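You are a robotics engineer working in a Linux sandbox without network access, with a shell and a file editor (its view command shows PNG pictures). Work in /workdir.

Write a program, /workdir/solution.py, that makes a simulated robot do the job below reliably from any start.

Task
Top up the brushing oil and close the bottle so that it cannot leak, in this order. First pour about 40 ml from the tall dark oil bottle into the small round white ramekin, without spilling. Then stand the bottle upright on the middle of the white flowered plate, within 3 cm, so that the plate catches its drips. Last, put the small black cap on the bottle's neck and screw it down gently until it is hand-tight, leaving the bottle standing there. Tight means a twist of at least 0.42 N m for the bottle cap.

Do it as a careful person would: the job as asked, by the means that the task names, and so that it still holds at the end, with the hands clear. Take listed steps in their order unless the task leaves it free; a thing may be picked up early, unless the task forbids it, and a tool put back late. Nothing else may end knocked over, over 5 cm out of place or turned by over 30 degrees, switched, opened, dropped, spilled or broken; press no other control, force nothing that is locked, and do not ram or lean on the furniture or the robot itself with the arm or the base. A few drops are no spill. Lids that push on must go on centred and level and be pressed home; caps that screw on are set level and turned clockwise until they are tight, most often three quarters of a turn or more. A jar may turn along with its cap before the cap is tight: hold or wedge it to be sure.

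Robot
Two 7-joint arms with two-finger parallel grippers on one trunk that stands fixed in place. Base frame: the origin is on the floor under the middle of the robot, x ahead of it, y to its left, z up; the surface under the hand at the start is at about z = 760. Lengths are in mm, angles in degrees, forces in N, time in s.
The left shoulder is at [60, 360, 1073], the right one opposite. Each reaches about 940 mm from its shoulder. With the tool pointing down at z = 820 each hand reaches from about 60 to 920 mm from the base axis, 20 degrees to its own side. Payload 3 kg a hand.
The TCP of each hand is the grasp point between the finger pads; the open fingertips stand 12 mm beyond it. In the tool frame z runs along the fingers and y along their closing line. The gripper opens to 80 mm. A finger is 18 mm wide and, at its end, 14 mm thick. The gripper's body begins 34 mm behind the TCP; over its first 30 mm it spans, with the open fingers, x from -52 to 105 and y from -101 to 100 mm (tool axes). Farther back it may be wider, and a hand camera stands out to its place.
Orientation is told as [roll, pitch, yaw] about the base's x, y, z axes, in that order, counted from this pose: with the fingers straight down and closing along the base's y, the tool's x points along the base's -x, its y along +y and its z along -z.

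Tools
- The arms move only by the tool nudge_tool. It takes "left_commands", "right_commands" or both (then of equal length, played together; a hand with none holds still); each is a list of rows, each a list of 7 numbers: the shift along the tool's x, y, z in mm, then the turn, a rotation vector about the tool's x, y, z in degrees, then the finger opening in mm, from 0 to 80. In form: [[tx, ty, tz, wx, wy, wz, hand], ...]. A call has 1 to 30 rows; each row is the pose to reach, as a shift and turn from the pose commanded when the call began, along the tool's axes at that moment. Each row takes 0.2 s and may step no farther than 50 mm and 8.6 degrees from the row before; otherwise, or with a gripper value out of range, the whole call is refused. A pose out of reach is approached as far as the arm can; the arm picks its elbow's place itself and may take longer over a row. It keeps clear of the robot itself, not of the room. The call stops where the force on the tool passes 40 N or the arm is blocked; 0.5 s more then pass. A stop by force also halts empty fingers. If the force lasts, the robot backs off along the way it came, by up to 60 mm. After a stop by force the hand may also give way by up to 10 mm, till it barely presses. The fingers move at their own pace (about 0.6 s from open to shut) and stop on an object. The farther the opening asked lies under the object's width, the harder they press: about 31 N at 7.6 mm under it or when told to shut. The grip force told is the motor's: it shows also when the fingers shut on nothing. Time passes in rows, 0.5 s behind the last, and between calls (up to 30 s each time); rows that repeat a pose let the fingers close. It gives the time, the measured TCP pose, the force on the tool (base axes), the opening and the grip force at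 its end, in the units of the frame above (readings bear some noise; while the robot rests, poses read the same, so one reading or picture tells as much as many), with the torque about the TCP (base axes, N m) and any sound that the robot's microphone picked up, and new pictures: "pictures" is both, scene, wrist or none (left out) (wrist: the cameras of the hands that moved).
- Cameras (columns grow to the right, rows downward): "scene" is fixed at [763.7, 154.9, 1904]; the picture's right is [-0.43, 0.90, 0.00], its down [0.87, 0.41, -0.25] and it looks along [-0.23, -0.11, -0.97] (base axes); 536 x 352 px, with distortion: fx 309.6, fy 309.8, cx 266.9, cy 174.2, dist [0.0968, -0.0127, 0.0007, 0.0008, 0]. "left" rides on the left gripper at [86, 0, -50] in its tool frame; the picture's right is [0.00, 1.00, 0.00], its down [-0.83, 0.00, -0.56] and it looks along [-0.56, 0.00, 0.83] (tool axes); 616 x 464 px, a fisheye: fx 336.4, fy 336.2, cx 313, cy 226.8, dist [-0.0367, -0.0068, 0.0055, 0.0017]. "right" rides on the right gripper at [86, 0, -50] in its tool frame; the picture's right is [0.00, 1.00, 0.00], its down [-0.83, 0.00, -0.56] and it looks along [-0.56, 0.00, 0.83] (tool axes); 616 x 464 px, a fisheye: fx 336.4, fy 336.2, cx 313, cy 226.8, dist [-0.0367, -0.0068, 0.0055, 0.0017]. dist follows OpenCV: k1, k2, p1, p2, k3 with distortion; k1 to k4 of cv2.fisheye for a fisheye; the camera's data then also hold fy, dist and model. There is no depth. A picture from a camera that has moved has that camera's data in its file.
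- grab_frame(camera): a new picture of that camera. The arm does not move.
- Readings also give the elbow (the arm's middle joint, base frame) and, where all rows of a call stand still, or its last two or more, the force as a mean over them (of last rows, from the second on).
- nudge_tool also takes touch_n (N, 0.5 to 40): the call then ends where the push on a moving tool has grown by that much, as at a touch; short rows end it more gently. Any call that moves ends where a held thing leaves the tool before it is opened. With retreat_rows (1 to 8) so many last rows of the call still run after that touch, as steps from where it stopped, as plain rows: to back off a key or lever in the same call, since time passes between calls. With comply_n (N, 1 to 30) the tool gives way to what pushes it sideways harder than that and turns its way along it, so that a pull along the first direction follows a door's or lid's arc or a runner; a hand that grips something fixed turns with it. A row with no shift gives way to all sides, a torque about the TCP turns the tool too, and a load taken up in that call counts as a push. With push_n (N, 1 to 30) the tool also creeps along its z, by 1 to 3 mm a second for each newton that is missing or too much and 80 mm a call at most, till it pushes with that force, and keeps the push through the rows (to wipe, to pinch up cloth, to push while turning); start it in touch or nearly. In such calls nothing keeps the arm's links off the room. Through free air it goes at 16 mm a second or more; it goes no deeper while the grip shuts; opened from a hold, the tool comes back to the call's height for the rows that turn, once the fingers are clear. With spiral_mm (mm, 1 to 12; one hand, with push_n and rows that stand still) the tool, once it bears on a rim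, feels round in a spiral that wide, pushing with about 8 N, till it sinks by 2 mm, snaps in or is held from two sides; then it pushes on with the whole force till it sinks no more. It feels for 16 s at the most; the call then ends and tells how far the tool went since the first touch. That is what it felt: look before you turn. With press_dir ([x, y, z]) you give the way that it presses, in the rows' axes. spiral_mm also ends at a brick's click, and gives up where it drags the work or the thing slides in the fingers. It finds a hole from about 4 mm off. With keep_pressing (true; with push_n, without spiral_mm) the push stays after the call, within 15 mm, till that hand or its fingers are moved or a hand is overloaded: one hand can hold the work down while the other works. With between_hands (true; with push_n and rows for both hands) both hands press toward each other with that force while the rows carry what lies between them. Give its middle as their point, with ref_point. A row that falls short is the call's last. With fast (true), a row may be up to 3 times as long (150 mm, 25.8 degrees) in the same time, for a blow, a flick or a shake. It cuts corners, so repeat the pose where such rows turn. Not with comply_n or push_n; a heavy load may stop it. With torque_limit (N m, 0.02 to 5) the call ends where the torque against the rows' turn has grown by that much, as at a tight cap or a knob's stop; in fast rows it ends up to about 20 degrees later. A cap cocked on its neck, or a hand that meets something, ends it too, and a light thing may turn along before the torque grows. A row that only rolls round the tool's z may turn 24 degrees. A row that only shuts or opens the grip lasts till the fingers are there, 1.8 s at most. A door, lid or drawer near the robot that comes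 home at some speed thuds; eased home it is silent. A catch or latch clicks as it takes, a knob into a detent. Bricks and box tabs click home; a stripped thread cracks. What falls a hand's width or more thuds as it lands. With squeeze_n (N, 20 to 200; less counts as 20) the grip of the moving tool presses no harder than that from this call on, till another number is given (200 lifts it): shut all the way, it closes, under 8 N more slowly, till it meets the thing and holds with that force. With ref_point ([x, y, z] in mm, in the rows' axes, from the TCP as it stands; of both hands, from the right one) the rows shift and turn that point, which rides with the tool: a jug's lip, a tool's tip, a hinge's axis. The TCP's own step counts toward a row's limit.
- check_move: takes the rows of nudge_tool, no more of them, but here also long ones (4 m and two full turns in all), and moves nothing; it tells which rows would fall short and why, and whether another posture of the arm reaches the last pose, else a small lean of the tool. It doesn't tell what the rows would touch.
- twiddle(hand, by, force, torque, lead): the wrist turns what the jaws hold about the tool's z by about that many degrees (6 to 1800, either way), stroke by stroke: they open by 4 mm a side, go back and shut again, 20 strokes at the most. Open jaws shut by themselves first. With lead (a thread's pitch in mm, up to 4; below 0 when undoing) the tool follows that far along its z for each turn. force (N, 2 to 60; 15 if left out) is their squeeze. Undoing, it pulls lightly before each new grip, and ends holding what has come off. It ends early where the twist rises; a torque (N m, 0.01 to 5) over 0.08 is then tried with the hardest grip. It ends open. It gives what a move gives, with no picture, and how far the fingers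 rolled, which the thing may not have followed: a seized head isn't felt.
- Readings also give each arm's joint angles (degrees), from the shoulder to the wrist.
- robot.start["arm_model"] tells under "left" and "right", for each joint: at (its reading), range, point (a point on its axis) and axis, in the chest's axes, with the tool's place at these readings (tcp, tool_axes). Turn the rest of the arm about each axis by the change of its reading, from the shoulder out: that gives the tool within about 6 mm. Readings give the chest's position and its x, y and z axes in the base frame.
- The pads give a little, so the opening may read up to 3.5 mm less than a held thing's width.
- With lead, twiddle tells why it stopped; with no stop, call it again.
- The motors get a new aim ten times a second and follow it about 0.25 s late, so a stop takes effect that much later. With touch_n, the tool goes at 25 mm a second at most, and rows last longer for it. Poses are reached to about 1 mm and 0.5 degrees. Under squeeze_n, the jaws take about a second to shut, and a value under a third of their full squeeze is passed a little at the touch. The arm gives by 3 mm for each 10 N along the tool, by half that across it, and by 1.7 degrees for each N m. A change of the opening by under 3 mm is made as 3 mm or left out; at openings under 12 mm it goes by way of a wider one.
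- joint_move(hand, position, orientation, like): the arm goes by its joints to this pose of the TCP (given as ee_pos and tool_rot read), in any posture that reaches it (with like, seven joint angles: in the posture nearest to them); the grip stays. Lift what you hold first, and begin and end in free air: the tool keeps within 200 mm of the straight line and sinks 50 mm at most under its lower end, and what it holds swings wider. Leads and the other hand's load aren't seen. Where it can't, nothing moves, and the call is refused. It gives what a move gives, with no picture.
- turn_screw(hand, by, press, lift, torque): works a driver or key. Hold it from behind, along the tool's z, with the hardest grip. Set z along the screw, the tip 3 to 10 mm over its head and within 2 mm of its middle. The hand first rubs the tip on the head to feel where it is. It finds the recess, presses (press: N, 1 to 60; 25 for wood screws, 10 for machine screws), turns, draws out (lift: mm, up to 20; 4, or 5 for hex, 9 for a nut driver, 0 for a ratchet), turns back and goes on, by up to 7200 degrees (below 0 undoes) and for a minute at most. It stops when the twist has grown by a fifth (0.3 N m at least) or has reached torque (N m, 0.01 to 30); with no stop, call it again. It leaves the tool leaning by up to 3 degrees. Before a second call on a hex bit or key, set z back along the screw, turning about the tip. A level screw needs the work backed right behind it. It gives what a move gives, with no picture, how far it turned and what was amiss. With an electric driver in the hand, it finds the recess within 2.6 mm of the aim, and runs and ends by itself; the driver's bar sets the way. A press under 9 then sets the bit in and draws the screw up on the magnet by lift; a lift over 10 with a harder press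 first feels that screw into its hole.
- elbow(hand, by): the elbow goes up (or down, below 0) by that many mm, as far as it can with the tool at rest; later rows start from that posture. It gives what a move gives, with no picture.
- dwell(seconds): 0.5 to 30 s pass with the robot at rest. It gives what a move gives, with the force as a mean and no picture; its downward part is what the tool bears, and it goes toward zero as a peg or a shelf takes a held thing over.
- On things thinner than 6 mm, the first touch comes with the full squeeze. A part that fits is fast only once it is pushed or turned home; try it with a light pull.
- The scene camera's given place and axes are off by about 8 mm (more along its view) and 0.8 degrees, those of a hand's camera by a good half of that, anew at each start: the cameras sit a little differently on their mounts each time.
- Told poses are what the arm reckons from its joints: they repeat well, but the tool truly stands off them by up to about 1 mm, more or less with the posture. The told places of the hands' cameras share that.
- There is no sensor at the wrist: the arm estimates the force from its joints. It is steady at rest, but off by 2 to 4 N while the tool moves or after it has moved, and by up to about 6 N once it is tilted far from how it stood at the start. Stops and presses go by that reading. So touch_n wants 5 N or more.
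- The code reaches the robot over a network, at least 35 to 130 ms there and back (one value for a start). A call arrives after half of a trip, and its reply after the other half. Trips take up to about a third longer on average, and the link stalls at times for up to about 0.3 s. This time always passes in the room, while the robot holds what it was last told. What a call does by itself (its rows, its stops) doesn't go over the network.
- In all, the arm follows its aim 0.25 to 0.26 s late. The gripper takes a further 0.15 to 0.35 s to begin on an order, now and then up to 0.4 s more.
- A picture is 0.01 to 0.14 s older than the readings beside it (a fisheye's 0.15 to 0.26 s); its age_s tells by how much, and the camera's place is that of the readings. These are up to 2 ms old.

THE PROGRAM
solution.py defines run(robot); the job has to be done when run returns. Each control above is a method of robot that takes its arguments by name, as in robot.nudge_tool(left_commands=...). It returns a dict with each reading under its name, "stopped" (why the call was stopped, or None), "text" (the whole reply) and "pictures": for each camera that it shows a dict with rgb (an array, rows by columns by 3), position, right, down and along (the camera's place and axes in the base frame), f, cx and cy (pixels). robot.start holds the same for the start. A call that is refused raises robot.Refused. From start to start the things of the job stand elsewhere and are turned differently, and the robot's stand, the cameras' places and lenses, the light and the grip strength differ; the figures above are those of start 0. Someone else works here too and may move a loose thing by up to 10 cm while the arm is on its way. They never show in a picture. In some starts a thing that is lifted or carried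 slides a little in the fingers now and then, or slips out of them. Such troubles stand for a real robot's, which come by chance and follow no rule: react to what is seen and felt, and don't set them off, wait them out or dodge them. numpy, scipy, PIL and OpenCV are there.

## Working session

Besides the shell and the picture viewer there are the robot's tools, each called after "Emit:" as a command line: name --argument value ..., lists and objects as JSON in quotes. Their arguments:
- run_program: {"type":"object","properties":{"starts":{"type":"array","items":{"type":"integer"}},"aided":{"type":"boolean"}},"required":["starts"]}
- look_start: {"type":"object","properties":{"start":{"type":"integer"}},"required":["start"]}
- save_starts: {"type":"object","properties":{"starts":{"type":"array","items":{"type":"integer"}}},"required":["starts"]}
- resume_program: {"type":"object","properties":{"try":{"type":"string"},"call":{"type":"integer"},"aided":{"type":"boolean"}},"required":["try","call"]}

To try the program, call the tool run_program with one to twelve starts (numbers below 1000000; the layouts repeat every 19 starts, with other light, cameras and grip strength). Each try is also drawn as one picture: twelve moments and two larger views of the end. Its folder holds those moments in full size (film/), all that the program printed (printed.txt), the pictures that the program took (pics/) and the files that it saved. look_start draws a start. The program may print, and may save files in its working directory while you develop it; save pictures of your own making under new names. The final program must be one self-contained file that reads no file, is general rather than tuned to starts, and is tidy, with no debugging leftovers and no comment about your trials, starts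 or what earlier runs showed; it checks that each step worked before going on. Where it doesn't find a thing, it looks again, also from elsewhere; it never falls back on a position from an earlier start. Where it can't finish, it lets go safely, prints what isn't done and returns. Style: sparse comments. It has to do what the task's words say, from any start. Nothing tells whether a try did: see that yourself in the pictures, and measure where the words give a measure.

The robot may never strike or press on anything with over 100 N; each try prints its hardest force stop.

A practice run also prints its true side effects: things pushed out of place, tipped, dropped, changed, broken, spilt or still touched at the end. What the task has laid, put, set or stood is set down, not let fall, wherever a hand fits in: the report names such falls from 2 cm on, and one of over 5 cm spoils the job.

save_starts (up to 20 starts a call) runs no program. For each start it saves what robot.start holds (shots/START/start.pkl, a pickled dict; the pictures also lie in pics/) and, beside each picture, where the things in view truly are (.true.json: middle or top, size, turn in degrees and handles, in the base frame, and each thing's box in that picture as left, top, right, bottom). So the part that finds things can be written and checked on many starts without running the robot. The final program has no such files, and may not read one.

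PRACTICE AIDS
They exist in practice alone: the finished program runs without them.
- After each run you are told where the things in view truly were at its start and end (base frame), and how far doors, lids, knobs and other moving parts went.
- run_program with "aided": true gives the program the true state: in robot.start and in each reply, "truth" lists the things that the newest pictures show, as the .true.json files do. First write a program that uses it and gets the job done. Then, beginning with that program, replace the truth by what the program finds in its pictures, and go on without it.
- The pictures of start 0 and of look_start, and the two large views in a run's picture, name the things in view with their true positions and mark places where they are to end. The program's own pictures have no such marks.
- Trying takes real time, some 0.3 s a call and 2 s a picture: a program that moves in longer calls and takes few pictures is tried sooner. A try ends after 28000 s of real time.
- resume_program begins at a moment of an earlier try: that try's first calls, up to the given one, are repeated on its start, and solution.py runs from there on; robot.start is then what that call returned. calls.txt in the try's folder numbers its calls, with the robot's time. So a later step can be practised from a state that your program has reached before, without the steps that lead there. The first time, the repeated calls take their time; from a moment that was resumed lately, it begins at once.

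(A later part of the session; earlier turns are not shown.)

```bash
cd /workdir && sed -n 420,730p src/g_job.py
```

```text
            self.move_bottle(plan.routes[0])
            self.watch_bottle(self.places["plate"], above[3], plan.paths[1])
            for height in (45, 12):
                view = self.rig.look(self.helper)
                self.check_bottle(view)
                if self.has_moved("plate", 8, view):
                    self.move_bottle([above])
                    break
                self.move_bottle([upright(self.places["plate"] + (PLATE_FLOOR + MIDDLE + height) * UP, above[3])], step=12)
            else:
                return self.set_down("bottle", self.carrier)
        raise Unfinished("the plate did not stay put")

    def check_standing(self):
        if not self.observe(lambda view: self.refind("bottle", [view])):
            self.places.pop("bottle")
            raise Unfinished("the bottle is not seen standing")
        print(f"The bottle stands {self.off_centre():.0f} mm from the plate's middle.")

    def stand_on_plate(self):
        if self.carrier not in self.holds:
            self.pick_up_bottle(self.plate_legs)
        self.bring_to_plate()
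        self.let_go()
        self.check_standing()

    # The cap

    def seat(self):
        return self.places["bottle"] + (BOTTLE_HEIGHT - SEAT_DEPTH) * UP

    def cap_yaws(self):
        """A lying cap is taken across its axis, a standing one any way round."""
        return np.arange(-180, 180, 10) if abs(self.cap_top[2]) > 0.5 else bearing(self.cap_top) + np.array([0, 180])

    def plan_cap(self, hand, later_legs, others=NO_BALLS):
        """The best way for a hand to take the cap and go on with it, as (cost, hold, plan)."""
        rig, options = self.rig, [(HOPELESS, None, None)]
        if self.capped:
            self.places["cap"] = self.seat()
        above = [upright(self.places["cap"] + OVER_CAP * UP, yaw) for yaw in self.cap_yaws()]
        for lean in CAP_LEANS:
            hold = at_cap(lean)
            legs = [Leg(single((-OVER_CAP, 0)), hold, ["cap"], others), *later_legs(hand, hold, others)]
            if plan := rig.plan(hand, rig.starts(hand, above, hold, 220 // len(above)), legs):
                options.append((plan.cost + abs(lean) / 100, hold, plan))
        return min(options, key=lambda option: option[0])

    def neck_legs(self, _hand, hold, others):
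        return [Leg(cap_onto(self.seat()), hold, ["cap"], others), Leg(first_turn, at_cap(0), ["cap"], others)]

    def aside_legs(self, hand, hold, others):
        """To bare table beside the plate. A lying cap is set down tipped, so that it settles upright."""
        spots = self.rig.clutter.bare_spots(self.places["plate"])
        prices = norm((spots - self.rig.arms[self.capper or hand].shoulder - 400 * toward(0))[:, :2]) / 400
        lean = np.degrees(np.arcsin(-hold.R[0, 2]))

        def routes(state):
            top = self.cap_top @ hold.thing(*hold.tool(state))[1]
            tips = [0] if abs(top[2]) > 0.5 else [tip for tip in CAP_LEANS - lean if (turn("y", tip) @ top)[2] > 0.83]
            costs = prices + norm((spots - state[:3])[:, :2]) / 800
            for tip, i in itertools.product(tips, np.argsort(costs)[:3]):
                spot = spots[i] + at_cap(lean + tip).offset - turn("y", tip) @ hold.offset
                for route, price in cap_ways(state, spot, (70, 200, OVER_NECK, MEETING[2] - TABLE), tip):
                    yield route, price + costs[i]
        return [Leg(routes, hold, ["cap"], others)]

    def hand_over_legs(self, hand, hold, others):
        return [Leg(cap_held_out(hand), hold, ["cap"], others)]

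    def steadying_grasp(self):
        """The grasp on the bottle that leaves the other hand the best way with the cap, and the cost of both."""
        unhindered = {hand: self.plan_cap(OTHER[hand], self.neck_legs)[0] for hand in HANDS}
        grasps = self.grasps([(STEADY, 0.0)], no_legs)
        best, least = grasps[0], HOPELESS
        for hand, hold, plan in sorted(grasps, key=lambda grasp: grasp[2].cost + unhindered[grasp[0]]):
            if plan.cost + unhindered[hand] + 1 < least:
                cost = plan.cost + self.plan_cap(OTHER[hand], self.neck_legs, self.rig.arms[hand].balls(plan.joints)[0])[0]
                print("  steady option", hand, plan.state[3], round(plan.cost, 2), round(unhindered[hand], 2), round(cost, 2))
                if cost < least:
                    best, least = (hand, hold, plan), cost
        return best, least

    def spot_cap(self):
        self.know("cap")
        for _ in range(3):
            points = np.concatenate([ring(self.places["cap"], radius, range(0, 360, 45)) for radius in (20, 100)])
            self.watch(Lookouts(self.rig, self.helper, points, (15, 35), (260, 340, 430, 560)))
            view = self.rig.look(self.helper)
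            self.rig.clutter.carve([view])
            if not self.has_moved("cap", 80, view):
                break

    def reach_cap(self, later_legs):
        """Brings the helper's open fingers round the cap. Gives the hold and the cap's state."""
        rig, hand, way_up = self.rig, self.helper, round(self.cap_top[2])
        for _ in range(5):
            _, hold, plan = self.plan_cap(hand, later_legs, self.balls(self.carrier))
            self.cap_barred = not plan
            if not plan:
                raise Unfinished("the cap is out of reach")
            rig.reach(hand, plan.paths[0][:1], self.balls(self.carrier))
            above, planned = plan.routes[0]
            print("  cap plan", hand, round(plan.cost, 2), hold.offset, above, plan.state, self.cap_top)
            for height in (90, 35, 0):
                seen = self.capped or self.refind("cap", [rig.look(hand)])
                skew = min(wrap(self.cap_yaws() - planned[3]), key=abs)
                if not seen or norm(self.places["cap"] - planned[:3]) > 12 or abs(skew) > 12 or round(self.cap_top[2]) != way_up:
                    break
                state = upright(self.places["cap"] + height * UP, planned[3] + skew)
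                rig.carry(hand, hold, [state], step=15, opening=CAP_OPENING)
            else:
                return hold, state
            rig.carry(hand, hold, [above], step=20)
            if not seen:
                self.spot_cap()
            if round(self.cap_top[2]) != way_up:
                raise Unfinished("the cap lies another way up than it seemed")
        raise Unfinished("the cap did not stay put")

    def fetch_cap(self, later_legs):
        hold, state = self.reach_cap(later_legs)
        self.rig.grip(self.helper, 0)
        self.lift_off("cap", self.helper, hold)
        return self.carry_cap(state, later_legs)

    def carry_cap(self, state, legs):
        """Brings the cap just over where it is to go. Gives its state there."""
        hand, hold = self.helper, self.holds[self.helper]
        if self.holding(hand):
            route = self.plan_from(hand, state, legs(hand, hold, self.balls(self.carrier))).routes[0]
            with suppress(Halted):
                self.rig.carry(hand, hold, [*route[:-1], raised(route[-1], SEAT_DEPTH + 14)], swing=8)
                if self.holding(hand):
                    self.cap_top = hold.tool(route[-1])[1] @ hold.tool(state)[1].T @ self.cap_top
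                    return route[-1]
        self.cap_top = UP
        raise Unfinished("the cap's way was barred" if self.holding(hand) else "the cap slipped from the fingers")

    def hand_cap_over(self):
        """The free hand takes the cap from its other end, with the fingers crosswise. Gives the cap's state."""
        rig, giver, taker, hold = self.rig, self.helper, self.carrier, at_cap(0)
        end, axes = self.holds[giver].thing(*rig.pose(giver))
        inward = np.r_[80 * axes[:, 2], 0, 0, 0]
        tcp = end + (CAP_HEIGHT - hold.offset[2]) * axes[:, 2]
        befores = [hold.state(tcp, axes @ turn("z", quarter)) - inward for quarter in (90, -90)]
        leg = Leg(lambda state: [([state, state + inward], 0.0)], hold, others=self.balls(giver))
        plan = rig.plan(taker, rig.starts(taker, befores, hold, 150), [leg, *self.aside_legs(taker, hold, NO_BALLS)])
        print("  hand over", plan and (round(plan.cost, 2), plan.routes[0][-1], plan.state))
        rig.reach(taker, plan.paths[0][:1] if plan else [], self.balls(giver))
        rig.carry(taker, hold, plan.routes[0], step=10, opening=CAP_OPENING)
        rig.grip(taker, 0)
        self.release(giver)
        self.carrier, self.holds[taker] = giver, hold
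        rig.shift(giver, inward[:3], step=15)
        rig.park(giver, self.balls(taker), rig.arms[taker].balls(plan.paths[1]).reshape(-1, 4))
        return plan.routes[0][-1]

    def best_mover(self, legs):
        return min((self.plan_cap(hand, legs)[0], hand) for hand in HANDS)

    def move_cap_aside(self):
        """An upturned cap is righted on the way, by passing from hand to hand."""
        legs = self.hand_over_legs if self.cap_top[2] < -0.5 else self.aside_legs
        cost, mover = self.best_mover(legs)
        if cost >= HOPELESS:
            self.move_bottle_aside()
            mover = self.best_mover(legs)[1]
        self.carrier = OTHER[mover]
        self.rig.park(self.carrier, self.balls(self.helper), np.r_[MEETING, 200][None])
        state = self.fetch_cap(legs)
        if legs == self.hand_over_legs:
            state = self.carry_cap(self.hand_cap_over(), self.aside_legs)
        self.set_down("cap", self.helper, state[2] - 12)
        self.withdraw(self.helper)
        self.spot_cap()

    def hindrance(self, bottle):
        """How hard the cap would be to pick up with the bottle standing there."""
        home, self.places["bottle"] = self.places["bottle"], bottle
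        cost = self.best_mover(no_legs)[0]
        self.places["bottle"] = home
        return cost

    def free_cap(self):
        """Moves the cap aside now if the bottle, once on the plate, would bar the way to it."""
        later = self.hindrance(self.places["plate"])
        print("  free cap", later)
        if later > 1.2 and self.hindrance(self.places["bottle"]) < later - 0.2:
            self.move_cap_aside()

    def move_bottle_aside(self):
        spots = self.rig.clutter.bare_spots(self.places["plate"])
        spots = spots[np.argsort(norm(spots - at_height(MEETING, TABLE)) - 0.5 * norm(spots - self.places["cap"]))]
        spot = next((spot for spot in spots if self.hindrance(spot) < 1.5), None)
        if spot is None:
            raise Unfinished("the cap is out of reach")
        self.pick_up_bottle(lambda _hand, hold: standing_legs(spot, hold))
        plan = self.plan_from(self.carrier, self.state, standing_legs(spot, self.holds[self.carrier]))
        self.make_way(plan.paths[0])
        self.move_bottle([*plan.routes[0], raised(plan.routes[1][-1], 45)])
        self.set_down("bottle", self.carrier)
        self.step_back()

    def seat_cap(self, seated):
        """Feels the cap onto the neck and lets go, so that it settles level."""
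        rig, hand, hold = self.rig, self.helper, self.holds[self.helper]
        for ahead in (0, 4, -4):
            rig.carry(hand, hold, [raised(seated, SEAT_DEPTH + 10, ahead)], step=10)
            free = rig.force(hand)
            rig.shift(hand, -(SEAT_DEPTH + 16) * UP, step=1.5, rest=0, touch_n=6)
            touched = height = hold.thing(*rig.pose(hand))[0][2] - seated[2]
            if self.holding(hand) and touched > SEAT_DEPTH - 4:
                rig.shift(hand, 0.0, rest=4, push_n=8, spiral_mm=6, press_dir=(-UP @ rig.aims[hand][1]).tolist())
                height = hold.thing(*rig.pose(hand))[0][2] - seated[2]
            sunk, caught = max(SEAT_DEPTH, touched) - height > 4, norm((rig.force(hand) - free)[:2]) > 9
            print("  seat", touched, height, rig.force(hand) - free, hold.thing(*rig.pose(hand))[0] - seated[:3])
            if sunk or caught or not self.holding(hand):
                self.release(hand)
                self.capped, self.screwed = True, 0.0
                return seated
        raise Unfinished("the cap would not go onto the neck")

    def start_thread(self, state):
        rig, hand, hold = self.rig, self.helper, at_cap(0)
        route = self.plan_from(hand, state, [Leg(first_turn, hold, ["cap"], self.balls(self.carrier))]).routes[0]
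        rig.carry(hand, hold, route[:2], swing=8, opening=CAP_OPENING)
        rig.grip(hand, 0)
        if not self.holding(hand):
            self.capped, self.cap_top = False, UP
            self.stands("cap", *rig.pose(hand))
            raise Unfinished("the cap is not on the neck")
        before = rig.pose(hand)[1]
        stopped = rig.carry(hand, hold, route[1:], swing=8, push_n=6, torque_limit=0.35)
        self.screwed += to_rotvec(before.T @ rig.pose(hand)[1])[2]
        print("  first", stopped, self.screwed, rig.force(hand))

    def twiddle(self, by, torque):
        """Tells whether the twist rose to the torque."""
        rig, hand = self.rig, self.helper
        stopped = rig.call("twiddle", hand, by=by, force=25, torque=torque, lead=THREAD_LEAD if by > 0 else -THREAD_LEAD)
        self.screwed += np.sign(by) * abs(rig.now.get("fingers rolled", 0.0))
        print("  twiddle", stopped, self.screwed, rig.pose(hand)[0])
        self.release(hand)
        return "torque asked" in (stopped or "")

    def screw_cap(self, state):
        """A twist that rises too soon means a cocked cap: it is backed off and started anew."""
        for torque in TIGHT_NM - np.array([0, 0.03, 0.06]):
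            self.start_thread(state)
            firm = self.twiddle(540, torque)
            if firm and self.screwed > LEAST_TURN:
                self.tight = True
                return print(f"The cap is tight at {torque:.2f} N m after {self.screwed:.0f} degrees.")
            if firm:
                self.twiddle(-self.screwed - 45, torque)
                self.screwed = 0.0
            state = upright(self.seat(), at_cap(0).state(*self.rig.pose(self.helper))[3])
        raise Unfinished("the cap did not come tight")

    def ready_cap(self):
        """Gets the cap upright and within reach. Gives the grasp that steadies the bottle meanwhile."""
        if not self.capped:
            self.spot_cap()
        for moves in range(6):
            if self.cap_top[2] > 0.5:
                grasp, cost = self.steadying_grasp()
                if self.capped or cost < 3.5 + 2 * moves and not self.cap_barred:
                    return grasp
                self.capper = OTHER[grasp[0]]
            self.move_cap_aside()
            if self.off_centre() > 20:
                self.stand_on_plate()
                self.step_back()
        raise Unfinished("the cap could not be set upright")

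    def close_bottle(self):
        self.step_back()
        self.take_bottle(lambda: self.steadying_grasp()[0], self.ready_cap())
        self.has_moved("plate", 0)
        if self.off_centre() > 20:
            raise Unfinished("the bottle is off the plate's middle")
        self.screw_cap(self.reach_cap(self.neck_legs)[1] if self.capped else self.seat_cap(self.fetch_cap(self.neck_legs)))
        self.let_go()
        self.watch_bottle(self.places["bottle"], self.state[3])
        self.check_standing()

    def step_back(self):
        with suppress(Unfinished):
            self.let_go()
        for hand in (self.helper, self.carrier):
            with suppress(Unfinished):
                if hand not in self.holds:
                    self.rig.park(hand, self.balls(OTHER[hand]))


def run(robot):
    job = Job(robot)
    for _ in range(14):
        if not job.steps_left():
            break
        name, step = job.steps_left()[0]
        try:
            step()
        except Unfinished as setback:
            print(f"Setback in the step '{name}': {setback}.")
            job.step_back()
    job.step_back()
    print(f"Not done: {'; '.join(name for name, _ in job.steps_left())}." if job.steps_left() else "Done.")
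```

```bash
cd /workdir && cat src/e_rig.py src/f_routes.py
```

```text
# ---------------------------------------------------------------- planning and moving

class Hold:
    """How a tool sits on a thing. A thing's state is its place and its (azimuth, tilt, spin)."""

    def __init__(self, offset, R, shape=NO_BALLS, fingers=FINGER_BALLS):
        self.offset, self.R, self.shape, self.fingers = np.array(offset, float), R, shape, fingers
        self.balls = np.r_[fingers, np.c_[(shape[:, :3] - offset) @ R, shape[:, 3]]]

    def tool(self, states):
        states = np.asarray(states, float)
        R = Rotation.from_euler("ZYZ", states[..., 3:], degrees=True).as_matrix()
        return states[..., :3] + R @ self.offset, R @ self.R

    def thing(self, p, R):
        return p - R @ self.R.T @ self.offset, R @ self.R.T

    def state(self, p, R):
        place, axes = self.thing(p, R)
        if axes[2, 2] > 0.996:
            return np.r_[place, bearing(axes[:, 0]), 0, 0]
        return np.r_[place, Rotation.from_matrix(axes).as_euler("ZYZ", degrees=True)]

    def refitted(self, p, R, place, axes):
        """The same hold, with the tool at (p, R) and the thing at (place, axes)."""
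        return Hold((p - place) @ axes, axes.T @ R, self.shape, self.fingers)


# A leg's routes(state) lists (waypoint states, price), each with the same number of waypoints.
# Its judge(path) adds a price for the joints that the arm goes through.
Leg = namedtuple("Leg", "routes hold skip others judge", defaults=((), NO_BALLS, lambda path: 0.0))
Plan = namedtuple("Plan", "cost joints state routes paths")
HOPELESS = 1000.0


class Rig:
    def __init__(self, robot):
        self.robot, self.now, self.clutter = robot, robot.start, None
        self.arms = {hand: Arm(robot.start, hand) for hand in HANDS}
        self.aims = {hand: self.pose(hand) for hand in HANDS}
        self.openings = dict.fromkeys(HANDS, 80.0)
        self.random = np.random.default_rng(0)
        self.mounts = {hand: np.zeros(6) for hand in HANDS}
        self.first_views = {hand: self.look(hand) for hand in HANDS}
        columns = [(*arm.shoulder[:2], arm.shoulder[2] + z, 92) for arm in self.arms.values() for z in (-300, -200, -100, 0)]
        self.body = np.array(columns + [(-90, 0, z, 70) for z in range(800, 1600, 100)])

    def pose(self, hand):
        return tool_pose(self.now, hand)

    def joints(self, hand):
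        return np.array(self.now[f"{hand}_joint angles"], float)

    def width(self, hand):
        return self.now[f"{hand}_gripper_width"]

    def force(self, hand):
        return np.array(self.now[f"{hand}_contact_force"], float)

    def balls(self, hand, carried=FINGER_BALLS):
        return self.arms[hand].balls(self.joints(hand), carried)[0]

    def look(self, hand):
        picture = self.robot.grab_frame(camera=hand)["pictures"][hand]
        return View(hand, picture, self.mounts[hand], self.now, self.balls(OTHER[hand]))

    def strain(self, hand, q, carried=FINGER_BALLS, others=NO_BALLS, skip=()):
        """Near 0 for a posture with room all round, 1 where it touches something or a joint's end."""
        balls = self.arms[hand].balls(q, carried)
        gaps = [self.clutter.gap(balls, skip), gap_between(balls[:, 5:], self.body),
                gap_between(balls, others) - 8, 2 * self.arms[hand].margin(q) - 2]
        return np.exp(-np.maximum(gaps, -80) / 12).sum(0)

    def follow(self, hand, q, routes, leg):
        """Predicts the joints along many routes at once, and rates each route."""
        steps = np.diff(routes, axis=1)
        counts = np.maximum(norm(steps[..., :3]) / 50, norm(steps[..., 3:]) / 15).max(0).astype(int) + 1
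        path, worst, total = [q], np.zeros(len(q)), np.zeros(len(q))
        for i, count in enumerate(counts):
            for share in np.arange(1, count + 1) / count:
                live, q = np.flatnonzero(worst < 1.6), q.copy()
                if len(live):
                    q[live], error = self.arms[hand].solve(q[live], *leg.hold.tool(routes[live, i] + share * steps[live, i]))
                    strain = self.strain(hand, q[live], leg.hold.balls, leg.others, leg.skip) + (error / 4) ** 2
                    worst[live] = np.maximum(worst[live], strain)
                    total[live] += strain / counts.sum() + 2e-5 * norm(q[live] - path[-1][live]) ** 2
                path.append(q)
        return np.where(worst < 1.6, worst + total, HOPELESS), np.stack(path, 1)

    def plan(self, hand, starts, legs, keep=8):
        """The best chain of routes from any of the starts (price, joints, state), or None."""
        plans = [Plan(price, q, state, (), ()) for price, q, state in starts]
        for leg in legs:
            options = [(plan, np.array(route), price) for plan in plans for route, price in leg.routes(plan.state)]
            if not options:
                return None
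            costs, paths = self.follow(hand, np.array([o[0].joints for o in options]), np.array([o[1] for o in options]), leg)
            costs += [plan.cost + price for plan, _, price in options]
            order = np.argsort(costs)
            distinct = order[np.sort(np.unique(np.round(paths[order, -1] / 10), axis=0, return_index=True)[1])]
            plans = []
            for i in distinct[:6 * keep]:
                if costs[i] < (plans[-1].cost if len(plans) == keep else HOPELESS):
                    (before, route, _), path = options[i], paths[i]
                    plans.append(Plan(costs[i] + leg.judge(path), path[-1], route[-1], (*before.routes, route), (*before.paths, path)))
                    plans = sorted((plan for plan in plans if plan.cost < HOPELESS), key=lambda plan: plan.cost)[:keep]
        return plans[0] if plans else None

    def starts(self, hand, states, hold, tries):
        q, which = self.arms[hand].postures(*hold.tool(states), self.joints(hand), tries)
        return list(zip(0.0005 * norm(q - self.joints(hand)), q, np.array(states)[which]))

    def way_to(self, hand, goal, others):
        """Joint waypoints through free air, or None. Two sets of random postures lead out from the two ends."""
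        arm, now, rng = self.arms[hand], self.joints(hand), self.random
        limit = max(0.6, self.strain(hand, np.array([now, goal]), others=others).max() ** 0.4 + 0.02)

        def rate(a, b):
            strains = np.array([self.strain(hand, a + k * (b - a), others=others) for k in np.linspace(0.06, 1, 16)]) ** 0.4
            return norm(b - a) * (0.2 + strains.mean(0) + strains.max(0)) / 100 + HOPELESS * (strains.max(0) > limit)

        if rate(now, goal[None])[0] < 0.004 * norm(goal - now):
            return [goal]
        vias, costs = [], []
        for end in (now, goal):
            shares = rng.uniform(0, 1, (3, 150, 1))
            q = end + shares[0] ** 2 * (arm.at - end) + shares[1] * ((now + goal) / 2 - end)
            q = np.clip(q + 45 * shares[2] * rng.normal(0, 1, q.shape), arm.low, arm.high)
            cost = rate(end, q)
            free = np.argsort(cost)[:max((cost < HOPELESS).sum(), 1)]
            chosen = rng.choice(free, 400)
            vias.append(q[chosen])
            costs.append(cost[chosen])
        costs = sum(costs) + rate(*vias)
        return [vias[0][np.argmin(costs)], vias[1][np.argmin(costs)], goal] if costs.min() < HOPELESS else None

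    def travel(self, hand, way):
        """Goes by the joints, in pieces short enough to keep to the planned way."""
        for goal in way:
            first = self.joints(hand)
            count = int(np.ceil(abs(goal - first).max() / 35))
            for q in np.linspace(first, goal, count + 1)[1:]:
                p, R = (x[0] for x in self.arms[hand].forward(q)[:2])
                with warnings.catch_warnings():
                    warnings.simplefilter("ignore")
                    angles = Rotation.from_matrix(R @ downward().T).as_euler("xyz", degrees=True)
                stopped = self.call("joint_move", hand, position=p.tolist(), orientation=angles.tolist(), like=q.tolist())
                if stopped:
                    raise Halted(f"the {hand} arm was stopped: {stopped}")

    def reach(self, hand, goals, others):
        """Takes an open hand to the first of the postures to which a free way is found."""
        for goal in np.repeat(goals, 2, axis=0):
            if way := self.openings[hand] and self.way_to(hand, goal, others):
                return self.travel(hand, way)
        raise Unfinished(f"the {hand} arm found no free way")

    def call(self, control, hand, **arguments):
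        self.order(control, hand=hand, **arguments)
        self.aims[hand] = self.pose(hand)
        return self.now["stopped"]

    def order(self, control, **arguments):
        try:
            self.now = getattr(self.robot, control)(**arguments)
        except self.robot.Refused as refusal:
            raise Halted(f"a move was refused: {refusal}") from None

    def glide(self, hand, poses, step=30.0, swing=6.0, rest=2, opening=None, **options):
        """Goes in straight lines through the poses. With options, it tells why it stopped early."""
        if opening is not None:
            self.openings[hand] = float(opening)
        (p0, R0), queue, length = self.aims[hand], [], 0.0
        for p, R in poses:
            rotvec = to_rotvec(R0.T @ R)
            count = int(max(norm(p - p0) / step, norm(rotvec) / swing)) + 1
            queue += [(p0 + k * (p - p0), R0 @ from_rotvec(k * rotvec)) for k in np.arange(1, count + 1) / count]
            p0, R0, length = p, R, length + norm(p - p0)
        queue += queue[-1:] * rest
        for first in range(0, len(queue), 30):
            p0, R0 = self.aims[hand]
            part = queue[first:first + 30]
            rows = [np.r_[(p - p0) @ R0, to_rotvec(R0.T @ R), self.openings[hand]].tolist() for p, R in part]
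            self.order("nudge_tool", **{f"{hand}_commands": rows}, **options)
            self.aims[hand] = part[-1]
            short = norm(self.pose(hand)[0] - part[-1][0]) > 8 and "push_n" not in options
            if stopped := self.now["stopped"] or short and "it fell short":
                break
        if stopped or length > 100 or "push_n" in options:
            self.aims[hand] = self.pose(hand)
        if stopped and not options:
            raise Halted(f"the {hand} arm was stopped: {stopped}")
        return stopped

    def shift(self, hand, by, **options):
        p, R = self.aims[hand]
        return self.glide(hand, [(p + by, R)], **options)

    def grip(self, hand, opening):
        self.shift(hand, 0.0, opening=opening, rest=3)

    def carry(self, hand, hold, route, **options):
        states = [route[0]]
        for a, b in zip(route, route[1:]):
            states.extend(np.linspace(a, b, int(norm((b - a)[3:]) / 11) + 2)[1:])
        return self.glide(hand, zip(*hold.tool(states)), **options)

    def rate_postures(self, hand, q, others):
        strain = self.strain(hand, q, others=others) ** 0.4
        return 1.5 * strain + 0.0005 * norm(q - self.joints(hand)) + HOPELESS * (strain > 0.7)

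    def settle(self, hand, q, costs, standing_in_way):
        costs = costs + self.rate_postures(hand, q, standing_in_way)
        self.reach(hand, [q[i] for i in np.argsort(costs)[:8] if costs[i] < HOPELESS], standing_in_way)

    def park(self, hand, standing_in_way, coming=NO_BALLS):
        swings = np.array([(-out, -back, 0, 0, 0, 0, 0) for out in range(0, 70, 15) for back in (0, 15, 30)])
        q = self.arms[hand].at + swings
        self.settle(hand, q, norm(swings) / 500 + self.rate_postures(hand, q, coming), standing_in_way)


class Lookouts:
    """Postures from which a hand's camera looks at some points, from all round."""

    def __init__(self, rig, hand, points, zeniths, distances):
        self.rig, self.hand, self.points = rig, hand, points
        choices = np.array(list(itertools.product(range(0, 360, 20), 180 - np.array(zeniths), range(0, 360, 45), distances)))
        sights = Rotation.from_euler("ZYZ", choices[:, :3], degrees=True).as_matrix()
        eyes, cameras = points.mean(0) - choices[:, 3:] * sights[..., 2], sights @ turn("x", -10)
        R = cameras @ LENS_AXES.T
        usable = np.flatnonzero(R[:, 2, 2] < -0.2)
        q, which = rig.arms[hand].postures((eyes - R @ LENS)[usable], R[usable], rig.joints(hand), 4)
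        free = rig.rate_postures(hand, q, NO_BALLS) < HOPELESS
        which = usable[which[free]]
        self.q, self.eyes, self.azimuths = q[free], eyes[which], choices[which, 0]
        self.framed = rig.first_views[hand].shows((points - self.eyes[:, None]) @ cameras[which])
        self.prices = (choices[which, 3] - min(distances)) / 500

    def costs(self, swept, liking):
        """With the other arm going through the swept balls and ending in the last of them."""
        hidden = blocked(self.eyes, self.points, np.r_[swept[-1], self.rig.clutter.tall_things()], spare=60)
        prices = self.prices + liking(self.azimuths) + 4 * (hidden | ~self.framed).mean(1)
        return prices + self.rig.rate_postures(self.hand, self.q, swept.reshape(-1, 4))

    def shun(self, eye):
        self.prices += 3 * (unit(self.eyes - self.points.mean(0)) @ unit(eye - self.points.mean(0)) > 0.9)


# ---------------------------------------------------------------- holds and routes

# The bottle's state is that of its middle, the cap's that of its foot.
MIDDLE = BOTTLE_HEIGHT / 2
BOTTLE_BALLS = np.array([(0, 0, z - MIDDLE, 36 if z < 230 else 17) for z in (25, 70, 115, 160, 205, 258, 292)])
KNUCKLE_BALLS = np.array([(0, y, -26, 12) for y in (-44, 44)], float)
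BOTTLE_LIFT, OVER_CAP, OVER_NECK, SEAT_DEPTH = 125.0, 200.0, 360.0, 10.0
CAP_LEANS = np.array([0, 10, -10, 18, -18, 26, -24, 34, 40, 46])
MEETING = np.array([520.0, 0.0, TABLE + 440])
POUR_TILTS, SAFE_TILT = np.array([66.0, 74.0, 82.0, 90.0, 98.0]), 48.0
FIRST_TURN = 100.0
WAY_OUT = ((0, 45), (15, 80), (80, 130))


def at_bottle(height, lean=6.0, shape=NO_BALLS):
    return Hold((-4, 0, height - MIDDLE), turn("y", lean) @ sideways(0), shape)


def at_cap(lean):
    return Hold((0, 0, 15 + abs(lean) / 12), downward(0, lean), fingers=KNUCKLE_BALLS)


# A low grip is near the balance point. The steadying one is as high as leaves room for the cap.
CARRY_HOLDS = [(at_bottle(134), 0.0), (at_bottle(147), 0.7)]
STEADY = at_bottle(188, 0)


def upright(p, heading):
    return np.r_[p, heading, 0, 0]


def raised(state, by, back=0.0):
    return state + np.r_[by * UP - back * toward(state[3]), 0, 0, 0]


def turned(state, by):
    return state + np.array([0, 0, 0, by, 0, 0])


def no_legs(*_):
    return []


def single(*moves):
    """One route only: moves (up, back) from where it begins."""
    return lambda state: [([state] + [raised(state, *move) for move in moves], 0.0)]


def approach(state):
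    """From above the bottle's top, down beside it, and in."""
    return [raised(state, up, back) for up, back in ((240, 130), *WAY_OUT[::-1], (0, 0))]


def pour_states(clutter, azimuth, spin):
    """The mouth stays just short of the ramekin's middle, as low as the bottle's body allows."""
    axes = Rotation.from_euler("ZY", [(azimuth, tilt) for tilt in POUR_TILTS], degrees=True).apply(UP)
    mouths = clutter.places["ramekin"] - 9 * toward(azimuth) + (RIM_HEIGHT + np.arange(40, 260, 4.0))[:, None] * UP
    middles = mouths[:, None] - MIDDLE * axes
    balls = middles[:, :, None] + BOTTLE_BALLS[:, 2:3] * axes[:, None]
    radii = np.broadcast_to(BOTTLE_BALLS[:, 3:], (*balls.shape[:-1], 1))
    lowest = np.argmax(clutter.gap(np.concatenate([balls, radii], -1), ["bottle"]) > 18, axis=0)
    return np.array([np.r_[middles[k, i], azimuth, POUR_TILTS[i], spin] for i, k in enumerate(lowest)])


def above_ramekin(pour):
    return np.r_[at_height(pour[0], max(pour[0, 2], TABLE + BOTTLE_LIFT + 130)), pour[0, 3], SAFE_TILT, pour[0, 5]]


def crossings(state, goal):
    """Ways over the dishes to a goal, as (halfway state, whole turns added to the goal, price)."""
    for turns in range(-720, 721, 360):
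        if abs((goal - state)[[3, 5]].sum() + turns) < 215:
            for tilt, up in ((SAFE_TILT / 2, 10), (SAFE_TILT - 5, 10), (SAFE_TILT / 2, 150)):
                halfway = raised((state + turned(goal, turns)) / 2, up)
                halfway[4] = tilt
                yield halfway, turns, up / 1000


def to_ramekin(clutter):
    pours = [pour_states(clutter, azimuth, spin) for azimuth in range(-180, 180, 20) for spin in (-40, 0, 40)]

    def routes(state):
        for pour in pours:
            high = (pour[-2, 2] - TABLE - RIM_HEIGHT - 40) / 40
            for halfway, turns, price in crossings(state, above_ramekin(pour)):
                yield [state, halfway, *turned([above_ramekin(pour), *pour], turns)], price + high + abs(pour[0, 5]) / 400
    return routes


def tilt_back(clutter):
    def routes(state):
        pour = pour_states(clutter, state[3], state[5])
        yield [*pour[::-1], above_ramekin(pour)], 0.0
    return routes


def bottle_over(foot):
    def routes(state):
        for heading in range(-180, 180, 15):
            goal = upright(foot + (MIDDLE + BOTTLE_LIFT) * UP, heading)
            for halfway, turns, price in crossings(state, goal):
                yield [state, halfway, turned(goal, turns)], price
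    return routes


def standing_legs(foot, hold):
    empty = Hold(hold.offset, hold.R)
    return [Leg(bottle_over(foot), hold, ["bottle"]), Leg(single((-BOTTLE_LIFT, 0)), empty, ["bottle"]),
            Leg(single(*WAY_OUT), empty, ["bottle"])]


def cap_ways(state, spot, heights, tip=0.0):
    """Straight up, across at one of the heights over the table while turning, and straight down."""
    for change, height in itertools.product(range(-180, 181, 20), heights):
        goal = np.r_[spot, state[3] + state[5] + change, tip, 0]
        yield ([state, raised(state, TABLE + height - state[2]), raised(goal, TABLE + height - goal[2]), goal],
               abs(change) / 800 + (height - heights[0]) / 800)


def cap_onto(spot):
    return lambda state: cap_ways(state, spot, [OVER_NECK])


def cap_held_out(hand):
    """Up, and on to between the arms, with its lower end toward the other hand."""
    def routes(state):
        for aside, change in itertools.product((75, 90, 105), range(-180, 181, 30)):
            azimuth = aside if hand == "left" else -aside
            first = np.r_[state[:3], azimuth, 0, state[3] - azimuth]
            yield [first, raised(first, OVER_NECK), np.r_[MEETING, azimuth, 90, first[5] + change]], abs(change) / 800
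    return routes


def first_turn(state):
    for back in range(-120, 241, 20):
        yield [state, turned(state, back), turned(state, back - FIRST_TURN)], abs(back) / 2000


def from_aside(heading, best):
    """A price on a camera's azimuth that is least where it lies that many degrees to either side of the heading."""
    return lambda azimuths: ((abs(wrap(azimuths - heading)) - best) / 75) ** 2
```

```bash
cd /workdir && cat src/a_head.py src/b_view.py
```

```text
"""Pour 40 ml of oil into the ramekin, stand the bottle on the plate and screw its cap on.

One hand carries and holds the bottle. The other watches it, reads the oil level and works the cap.
Lengths are in mm and angles in degrees, in the base frame unless a name says otherwise.
"""
import itertools
import warnings
from collections import namedtuple
from contextlib import suppress

import cv2
import numpy as np
from scipy import ndimage
from scipy.optimize import least_squares
from scipy.spatial.distance import cdist
from scipy.spatial.transform import Rotation

HANDS = ("left", "right")
OTHER = {"left": "right", "right": "left"}
UP = np.array([0.0, 0.0, 1.0])
NO_BALLS = np.zeros((0, 4))
TABLE = 760.0
AREA = ((100.0, 1100.0), (-750.0, 550.0))


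class Unfinished(Exception):
    pass


class Halted(Unfinished):
    pass


# ---------------------------------------------------------------- geometry

def turn(axis, degrees):
    return Rotation.from_euler(axis, degrees, degrees=True).as_matrix()


def from_rotvec(degrees):
    return Rotation.from_rotvec(np.asarray(degrees, float), degrees=True).as_matrix()


def to_rotvec(R):
    return Rotation.from_matrix(R).as_rotvec(degrees=True)


def norm(v):
    return np.linalg.norm(v, axis=-1)


def unit(v):
    return v / np.maximum(norm(v), 1e-9)[..., None]


def bearing(v):
    return float(np.degrees(np.arctan2(v[1], v[0])))


def toward(degrees):
    return turn("z", degrees)[:, 0]


def wrap(degrees, period=360.0):
    return (degrees + period / 2) % period - period / 2


def at_height(p, z):
    return np.array([p[0], p[1], z], float)


def downward(yaw=0.0, pitch=0.0):
    return turn("z", yaw) @ turn("y", pitch) @ np.diag([-1.0, 1.0, -1.0])


def sideways(heading):
    """Fingers level and pointing along the heading, camera on top."""
    return turn("z", heading) @ np.array([[0.0, 0.0, 1.0], [0.0, -1.0, 0.0], [1.0, 0.0, 0.0]])


def tool_pose(readings, hand):
    R = Rotation.from_euler("xyz", readings[f"{hand}_tool_rot"], degrees=True).as_matrix() @ downward()
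    return np.array(readings[f"{hand}_ee_pos"], float), R


def ring(centre, radius, angles):
    a = np.radians(angles)
    return np.asarray(centre, float) + radius * np.stack([np.cos(a), np.sin(a), 0 * a], -1)


def grid(step, z, area=AREA):
    x, y = np.meshgrid(np.arange(*area[0], step), np.arange(*area[1], step), indexing="ij")
    return np.stack([x, y, np.full_like(x, z)], -1)


def around(p, reach):
    return (p[0] - reach, p[0] + reach), (p[1] - reach, p[1] + reach)


def blocked(eyes, points, balls, spare=0.0):
    """Which points are hidden from each eye by balls (x, y, z, radius), other than balls close before them."""
    sights, centres = points - eyes[..., None, :], balls[:, :3] - eyes[..., None, :]
    along = unit(sights) @ np.swapaxes(centres, -1, -2)
    before = (along > 0) & (along < norm(sights)[..., None] - spare)
    return (before & (norm(centres)[..., None, :] ** 2 - along ** 2 < balls[:, 3] ** 2)).any(-1)


# ---------------------------------------------------------------- cameras

class View:
    """A picture with its camera; mount is that camera's shared correction (turn, shift)."""

    def __init__(self, name, picture, mount, readings, blockers=NO_BALLS):
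        self.name, self.mount, self.blockers = name, mount, blockers
        self.tool = tool_pose(readings, name) if name in HANDS else None
        self.opening = readings.get(f"{name}_gripper_width")
        self.rgb = np.asarray(picture["rgb"]).astype(np.float32)
        self.told_place = np.array(picture["position"], float)
        self.told_axes = Rotation.from_matrix(
            np.array([picture[k] for k in ("right", "down", "along")], float).T).as_matrix()
        self.focal = np.array([picture["f"], picture.get("fy", picture["f"])], float)
        self.middle = np.array([picture["cx"], picture["cy"]], float)
        self.fisheye = picture.get("model") == "fisheye"
        self.dist = np.zeros(5)
        self.dist[:len(picture.get("dist", []))] = picture.get("dist", [])
        self.clear = self._clear_mask(self.opening)
        self.shades = {}

    def frame(self):
        return self.told_place + self.told_axes @ self.mount[3:], self.told_axes @ from_rotvec(self.mount[:3])

    @property
    def place(self):
        return self.frame()[0]

    def _pixels(self, local):
        x, y, z = np.moveaxis(local, -1, 0)
        k = self.dist
        if self.fisheye:
            r = np.maximum(np.hypot(x, y), 1e-9)
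            t = np.arctan2(r, z)
            t2 = t * t
            scale = t * (1 + t2 * (k[0] + t2 * (k[1] + t2 * (k[2] + t2 * k[3])))) / r
            u, v = x * scale, y * scale
        else:
            z = np.maximum(z, 0.6 * np.hypot(x, y) + 1e-9)
            x, y = x / z, y / z
            r2 = x * x + y * y
            scale = 1 + r2 * (k[0] + r2 * (k[1] + r2 * k[4]))
            u = x * scale + 2 * k[2] * x * y + k[3] * (r2 + 2 * x * x)
            v = y * scale + k[2] * (r2 + 2 * y * y) + 2 * k[3] * x * y
        return np.stack([u, v], -1) * self.focal + self.middle

    def project(self, points):
        place, axes = self.frame()
        return self._pixels((np.asarray(points, float) - place) @ axes)

    def local_rays(self, pixels):
        flat = ((np.asarray(pixels, float) - self.middle) / self.focal).reshape(-1, 1, 2)
        if self.fisheye:
            xy = cv2.fisheye.undistortPoints(flat, np.eye(3), self.dist[:4])
        else:
            xy = cv2.undistortPoints(flat, np.eye(3), self.dist)
        return unit(np.c_[xy[:, 0], np.ones(len(xy))])

    def _clear_mask(self, opening):
        """Pixels that show the room, not the lens's dark corners or the camera's own hand."""
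        rows, cols = self.rgb.shape[:2]
        mask = np.zeros((rows, cols), np.uint8)
        mask[3:-3, 3:-3] = 1
        if self.name in HANDS:
            v, u = np.mgrid[:rows, :cols]
            mask[np.hypot(u - self.middle[0], v - self.middle[1]) > self.focal[0]] = 0
            blocks = [((-12, 12), (side * (opening / 2 - 7), side * (opening / 2 + 19)), (-12, 17)) for side in (-1, 1)]
            blocks += [((-13, 15), (side * (opening / 2 - 3), side * (opening / 2 + 31)), (-40, -8)) for side in (-1, 1)]
            blocks += [((-20, 20), (y, y + 20), (-60, -29)) for y in range(-110, 110, 20)]
            for block in blocks:
                corners = (np.array(list(itertools.product(*block))) - LENS) @ LENS_AXES
                cv2.fillConvexPoly(mask, cv2.convexHull(self._pixels(corners).astype(np.int32)), 0)
        return mask.astype(np.float32)

    def sample(self, image, pixels):
        """Values of an image at pixels of any shape, and whether each lies in clear view."""
        shape = pixels.shape[:-1]
        count = int(np.prod(shape))
        where = np.zeros((count // 1024 + 1, 1024, 2), np.float32)
        where.reshape(-1, 2)[:count] = np.clip(pixels.reshape(-1, 2), -50, 5000)
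        values, clear = (cv2.remap(i, where, None, cv2.INTER_LINEAR) for i in (image, self.clear))
        values = values.reshape(-1, *image.shape[2:])[:count].reshape(*shape, *image.shape[2:])
        return values, clear.ravel()[:count].reshape(shape) > 0.99

    def look_up(self, image, points):
        return self.sample(image, self.project(points))

    def shaded(self, shade, blur):
        if (shade, blur) not in self.shades:
            self.shades[shade, blur] = cv2.GaussianBlur(shade(self), (0, 0), blur)
        return self.shades[shade, blur]

    def shows(self, local):
        return self.sample(self.clear, self._pixels(local))[1]


LENS = np.array([86.0, 0.0, -50.0])
LENS_AXES = turn("y", -34.2) @ turn("z", 90)
PAD_CORNER = (8.8, 9.4, -5.6)


def peak(values):
    """Index of the largest value, refined between its neighbours."""
    i = int(np.clip(np.argmax(values), 1, len(values) - 2))
    a, b, c = values[i - 1:i + 2]
    return i + float(np.clip(0.5 * (a - c) / min(a - 2 * b + c, -1e-9), -1, 1))


def pad_corners(view):
    """Rays to the outer rear corners of the black pads and their known places, in camera axes."""
    p, R = view.tool
    light = np.log(view.rgb.mean(2) + 8)
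    step, rays, places = 0.25, [], []
    offsets = np.arange(-24, 24, step)
    dz, dy = np.meshgrid(offsets, offsets, indexing="ij")

    def mean_over(image, ys, zs):
        box = ((dy > ys[0]) & (dy < ys[1]) & (dz > zs[0]) & (dz < zs[1])).astype(np.float32)
        return cv2.filter2D(image, -1, box / box.sum())

    for side in (-1, 1):
        def place(y, z):
            local = np.broadcast_arrays(PAD_CORNER[0], side * (view.opening / 2 + PAD_CORNER[1] + y), PAD_CORNER[2] + z)
            return p + np.stack(local, -1) @ R.T

        flat = view.look_up(light, place(dy, dz))[0]
        pad = mean_over(flat, (-6, -0.5), (1, 12))
        rough = np.sqrt(np.maximum(mean_over(flat * flat, (-6, -0.5), (1, 12)) - pad * pad, 0))
        beside, behind = mean_over(flat, (0.5, 3.5), (1, 12)) - pad, mean_over(flat, (-3, 2), (-3, -0.5)) - pad
        score = np.minimum(beside, behind) + 0.3 * (beside + behind) - 2 * rough - 9 * (np.hypot(dy, dz) > 17)
        i, j = np.unravel_index(np.argmax(score), score.shape)
        if score[i, j] < 0.15:
            return None
        y, z, fine = offsets[j], offsets[i], np.arange(-2.5, 2.5, 0.1)
        for _ in range(2):
            across = view.look_up(view.rgb, place(y + fine[:, None], z + np.arange(2, 10)))[0].mean((1, 2))
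            y += fine[0] + 0.1 * peak(ndimage.gaussian_filter1d(across, 3, order=1))
            along = view.look_up(view.rgb, place(y + np.arange(-3.5, -0.9, 0.5), z + fine[:, None]))[0].mean((1, 2))
            z += fine[0] + 0.1 * peak(-ndimage.gaussian_filter1d(along, 3, order=1))
        rays.append(view.local_rays(view.project(place(y, z)))[0])
        places.append((place(0, 0) - view.told_place) @ view.told_axes)
    return np.array(rays), np.array(places)


def agreed_corners(views):
    """The pad corners on which most pictures of one hand agree."""
    found = np.array([c for c in map(pad_corners, views) if c is not None])
    if len(found) < 2:
        return None
    rays = []
    for seen in found[:, 0].transpose(1, 0, 2):
        agree = norm(seen[:, None] - seen) < 0.006
        best = agree[np.argmax(agree.sum(1))]
        if best.sum() < 2:
            return None
        rays.append(seen[best].mean(0))
    return np.array(rays), found[:, 1].mean(0)


def fit_mounts(mounts, corners, fits=()):
    """Corrects the hand cameras, so that they agree with the pads and with each other on things seen."""
    spread = np.tile([0.35] * 3 + [3.0] * 3, 2)

    def residuals(x):
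        out = [x[:12] / spread]
        for hand, mount in zip(HANDS, x[:12].reshape(2, 6)):
            mounts[hand][:] = mount
            if corners[hand]:
                rays, places = corners[hand]
                out.append((unit(places - mount[3:]) @ from_rotvec(mount[:3]) - rays).ravel() / 0.0007)
        for fit, shift in zip(fits, x[12:].reshape(-1, 2)):
            miss = fit.misses(fit.p + at_height(shift, 0), fit.R)
            out.append(0.6 * np.sign(miss) * np.sqrt(np.log1p((miss / 1.5) ** 2)))
        return np.concatenate(out)

    residuals(least_squares(residuals, np.r_[mounts["left"], mounts["right"], np.zeros(2 * len(fits))]).x)
```

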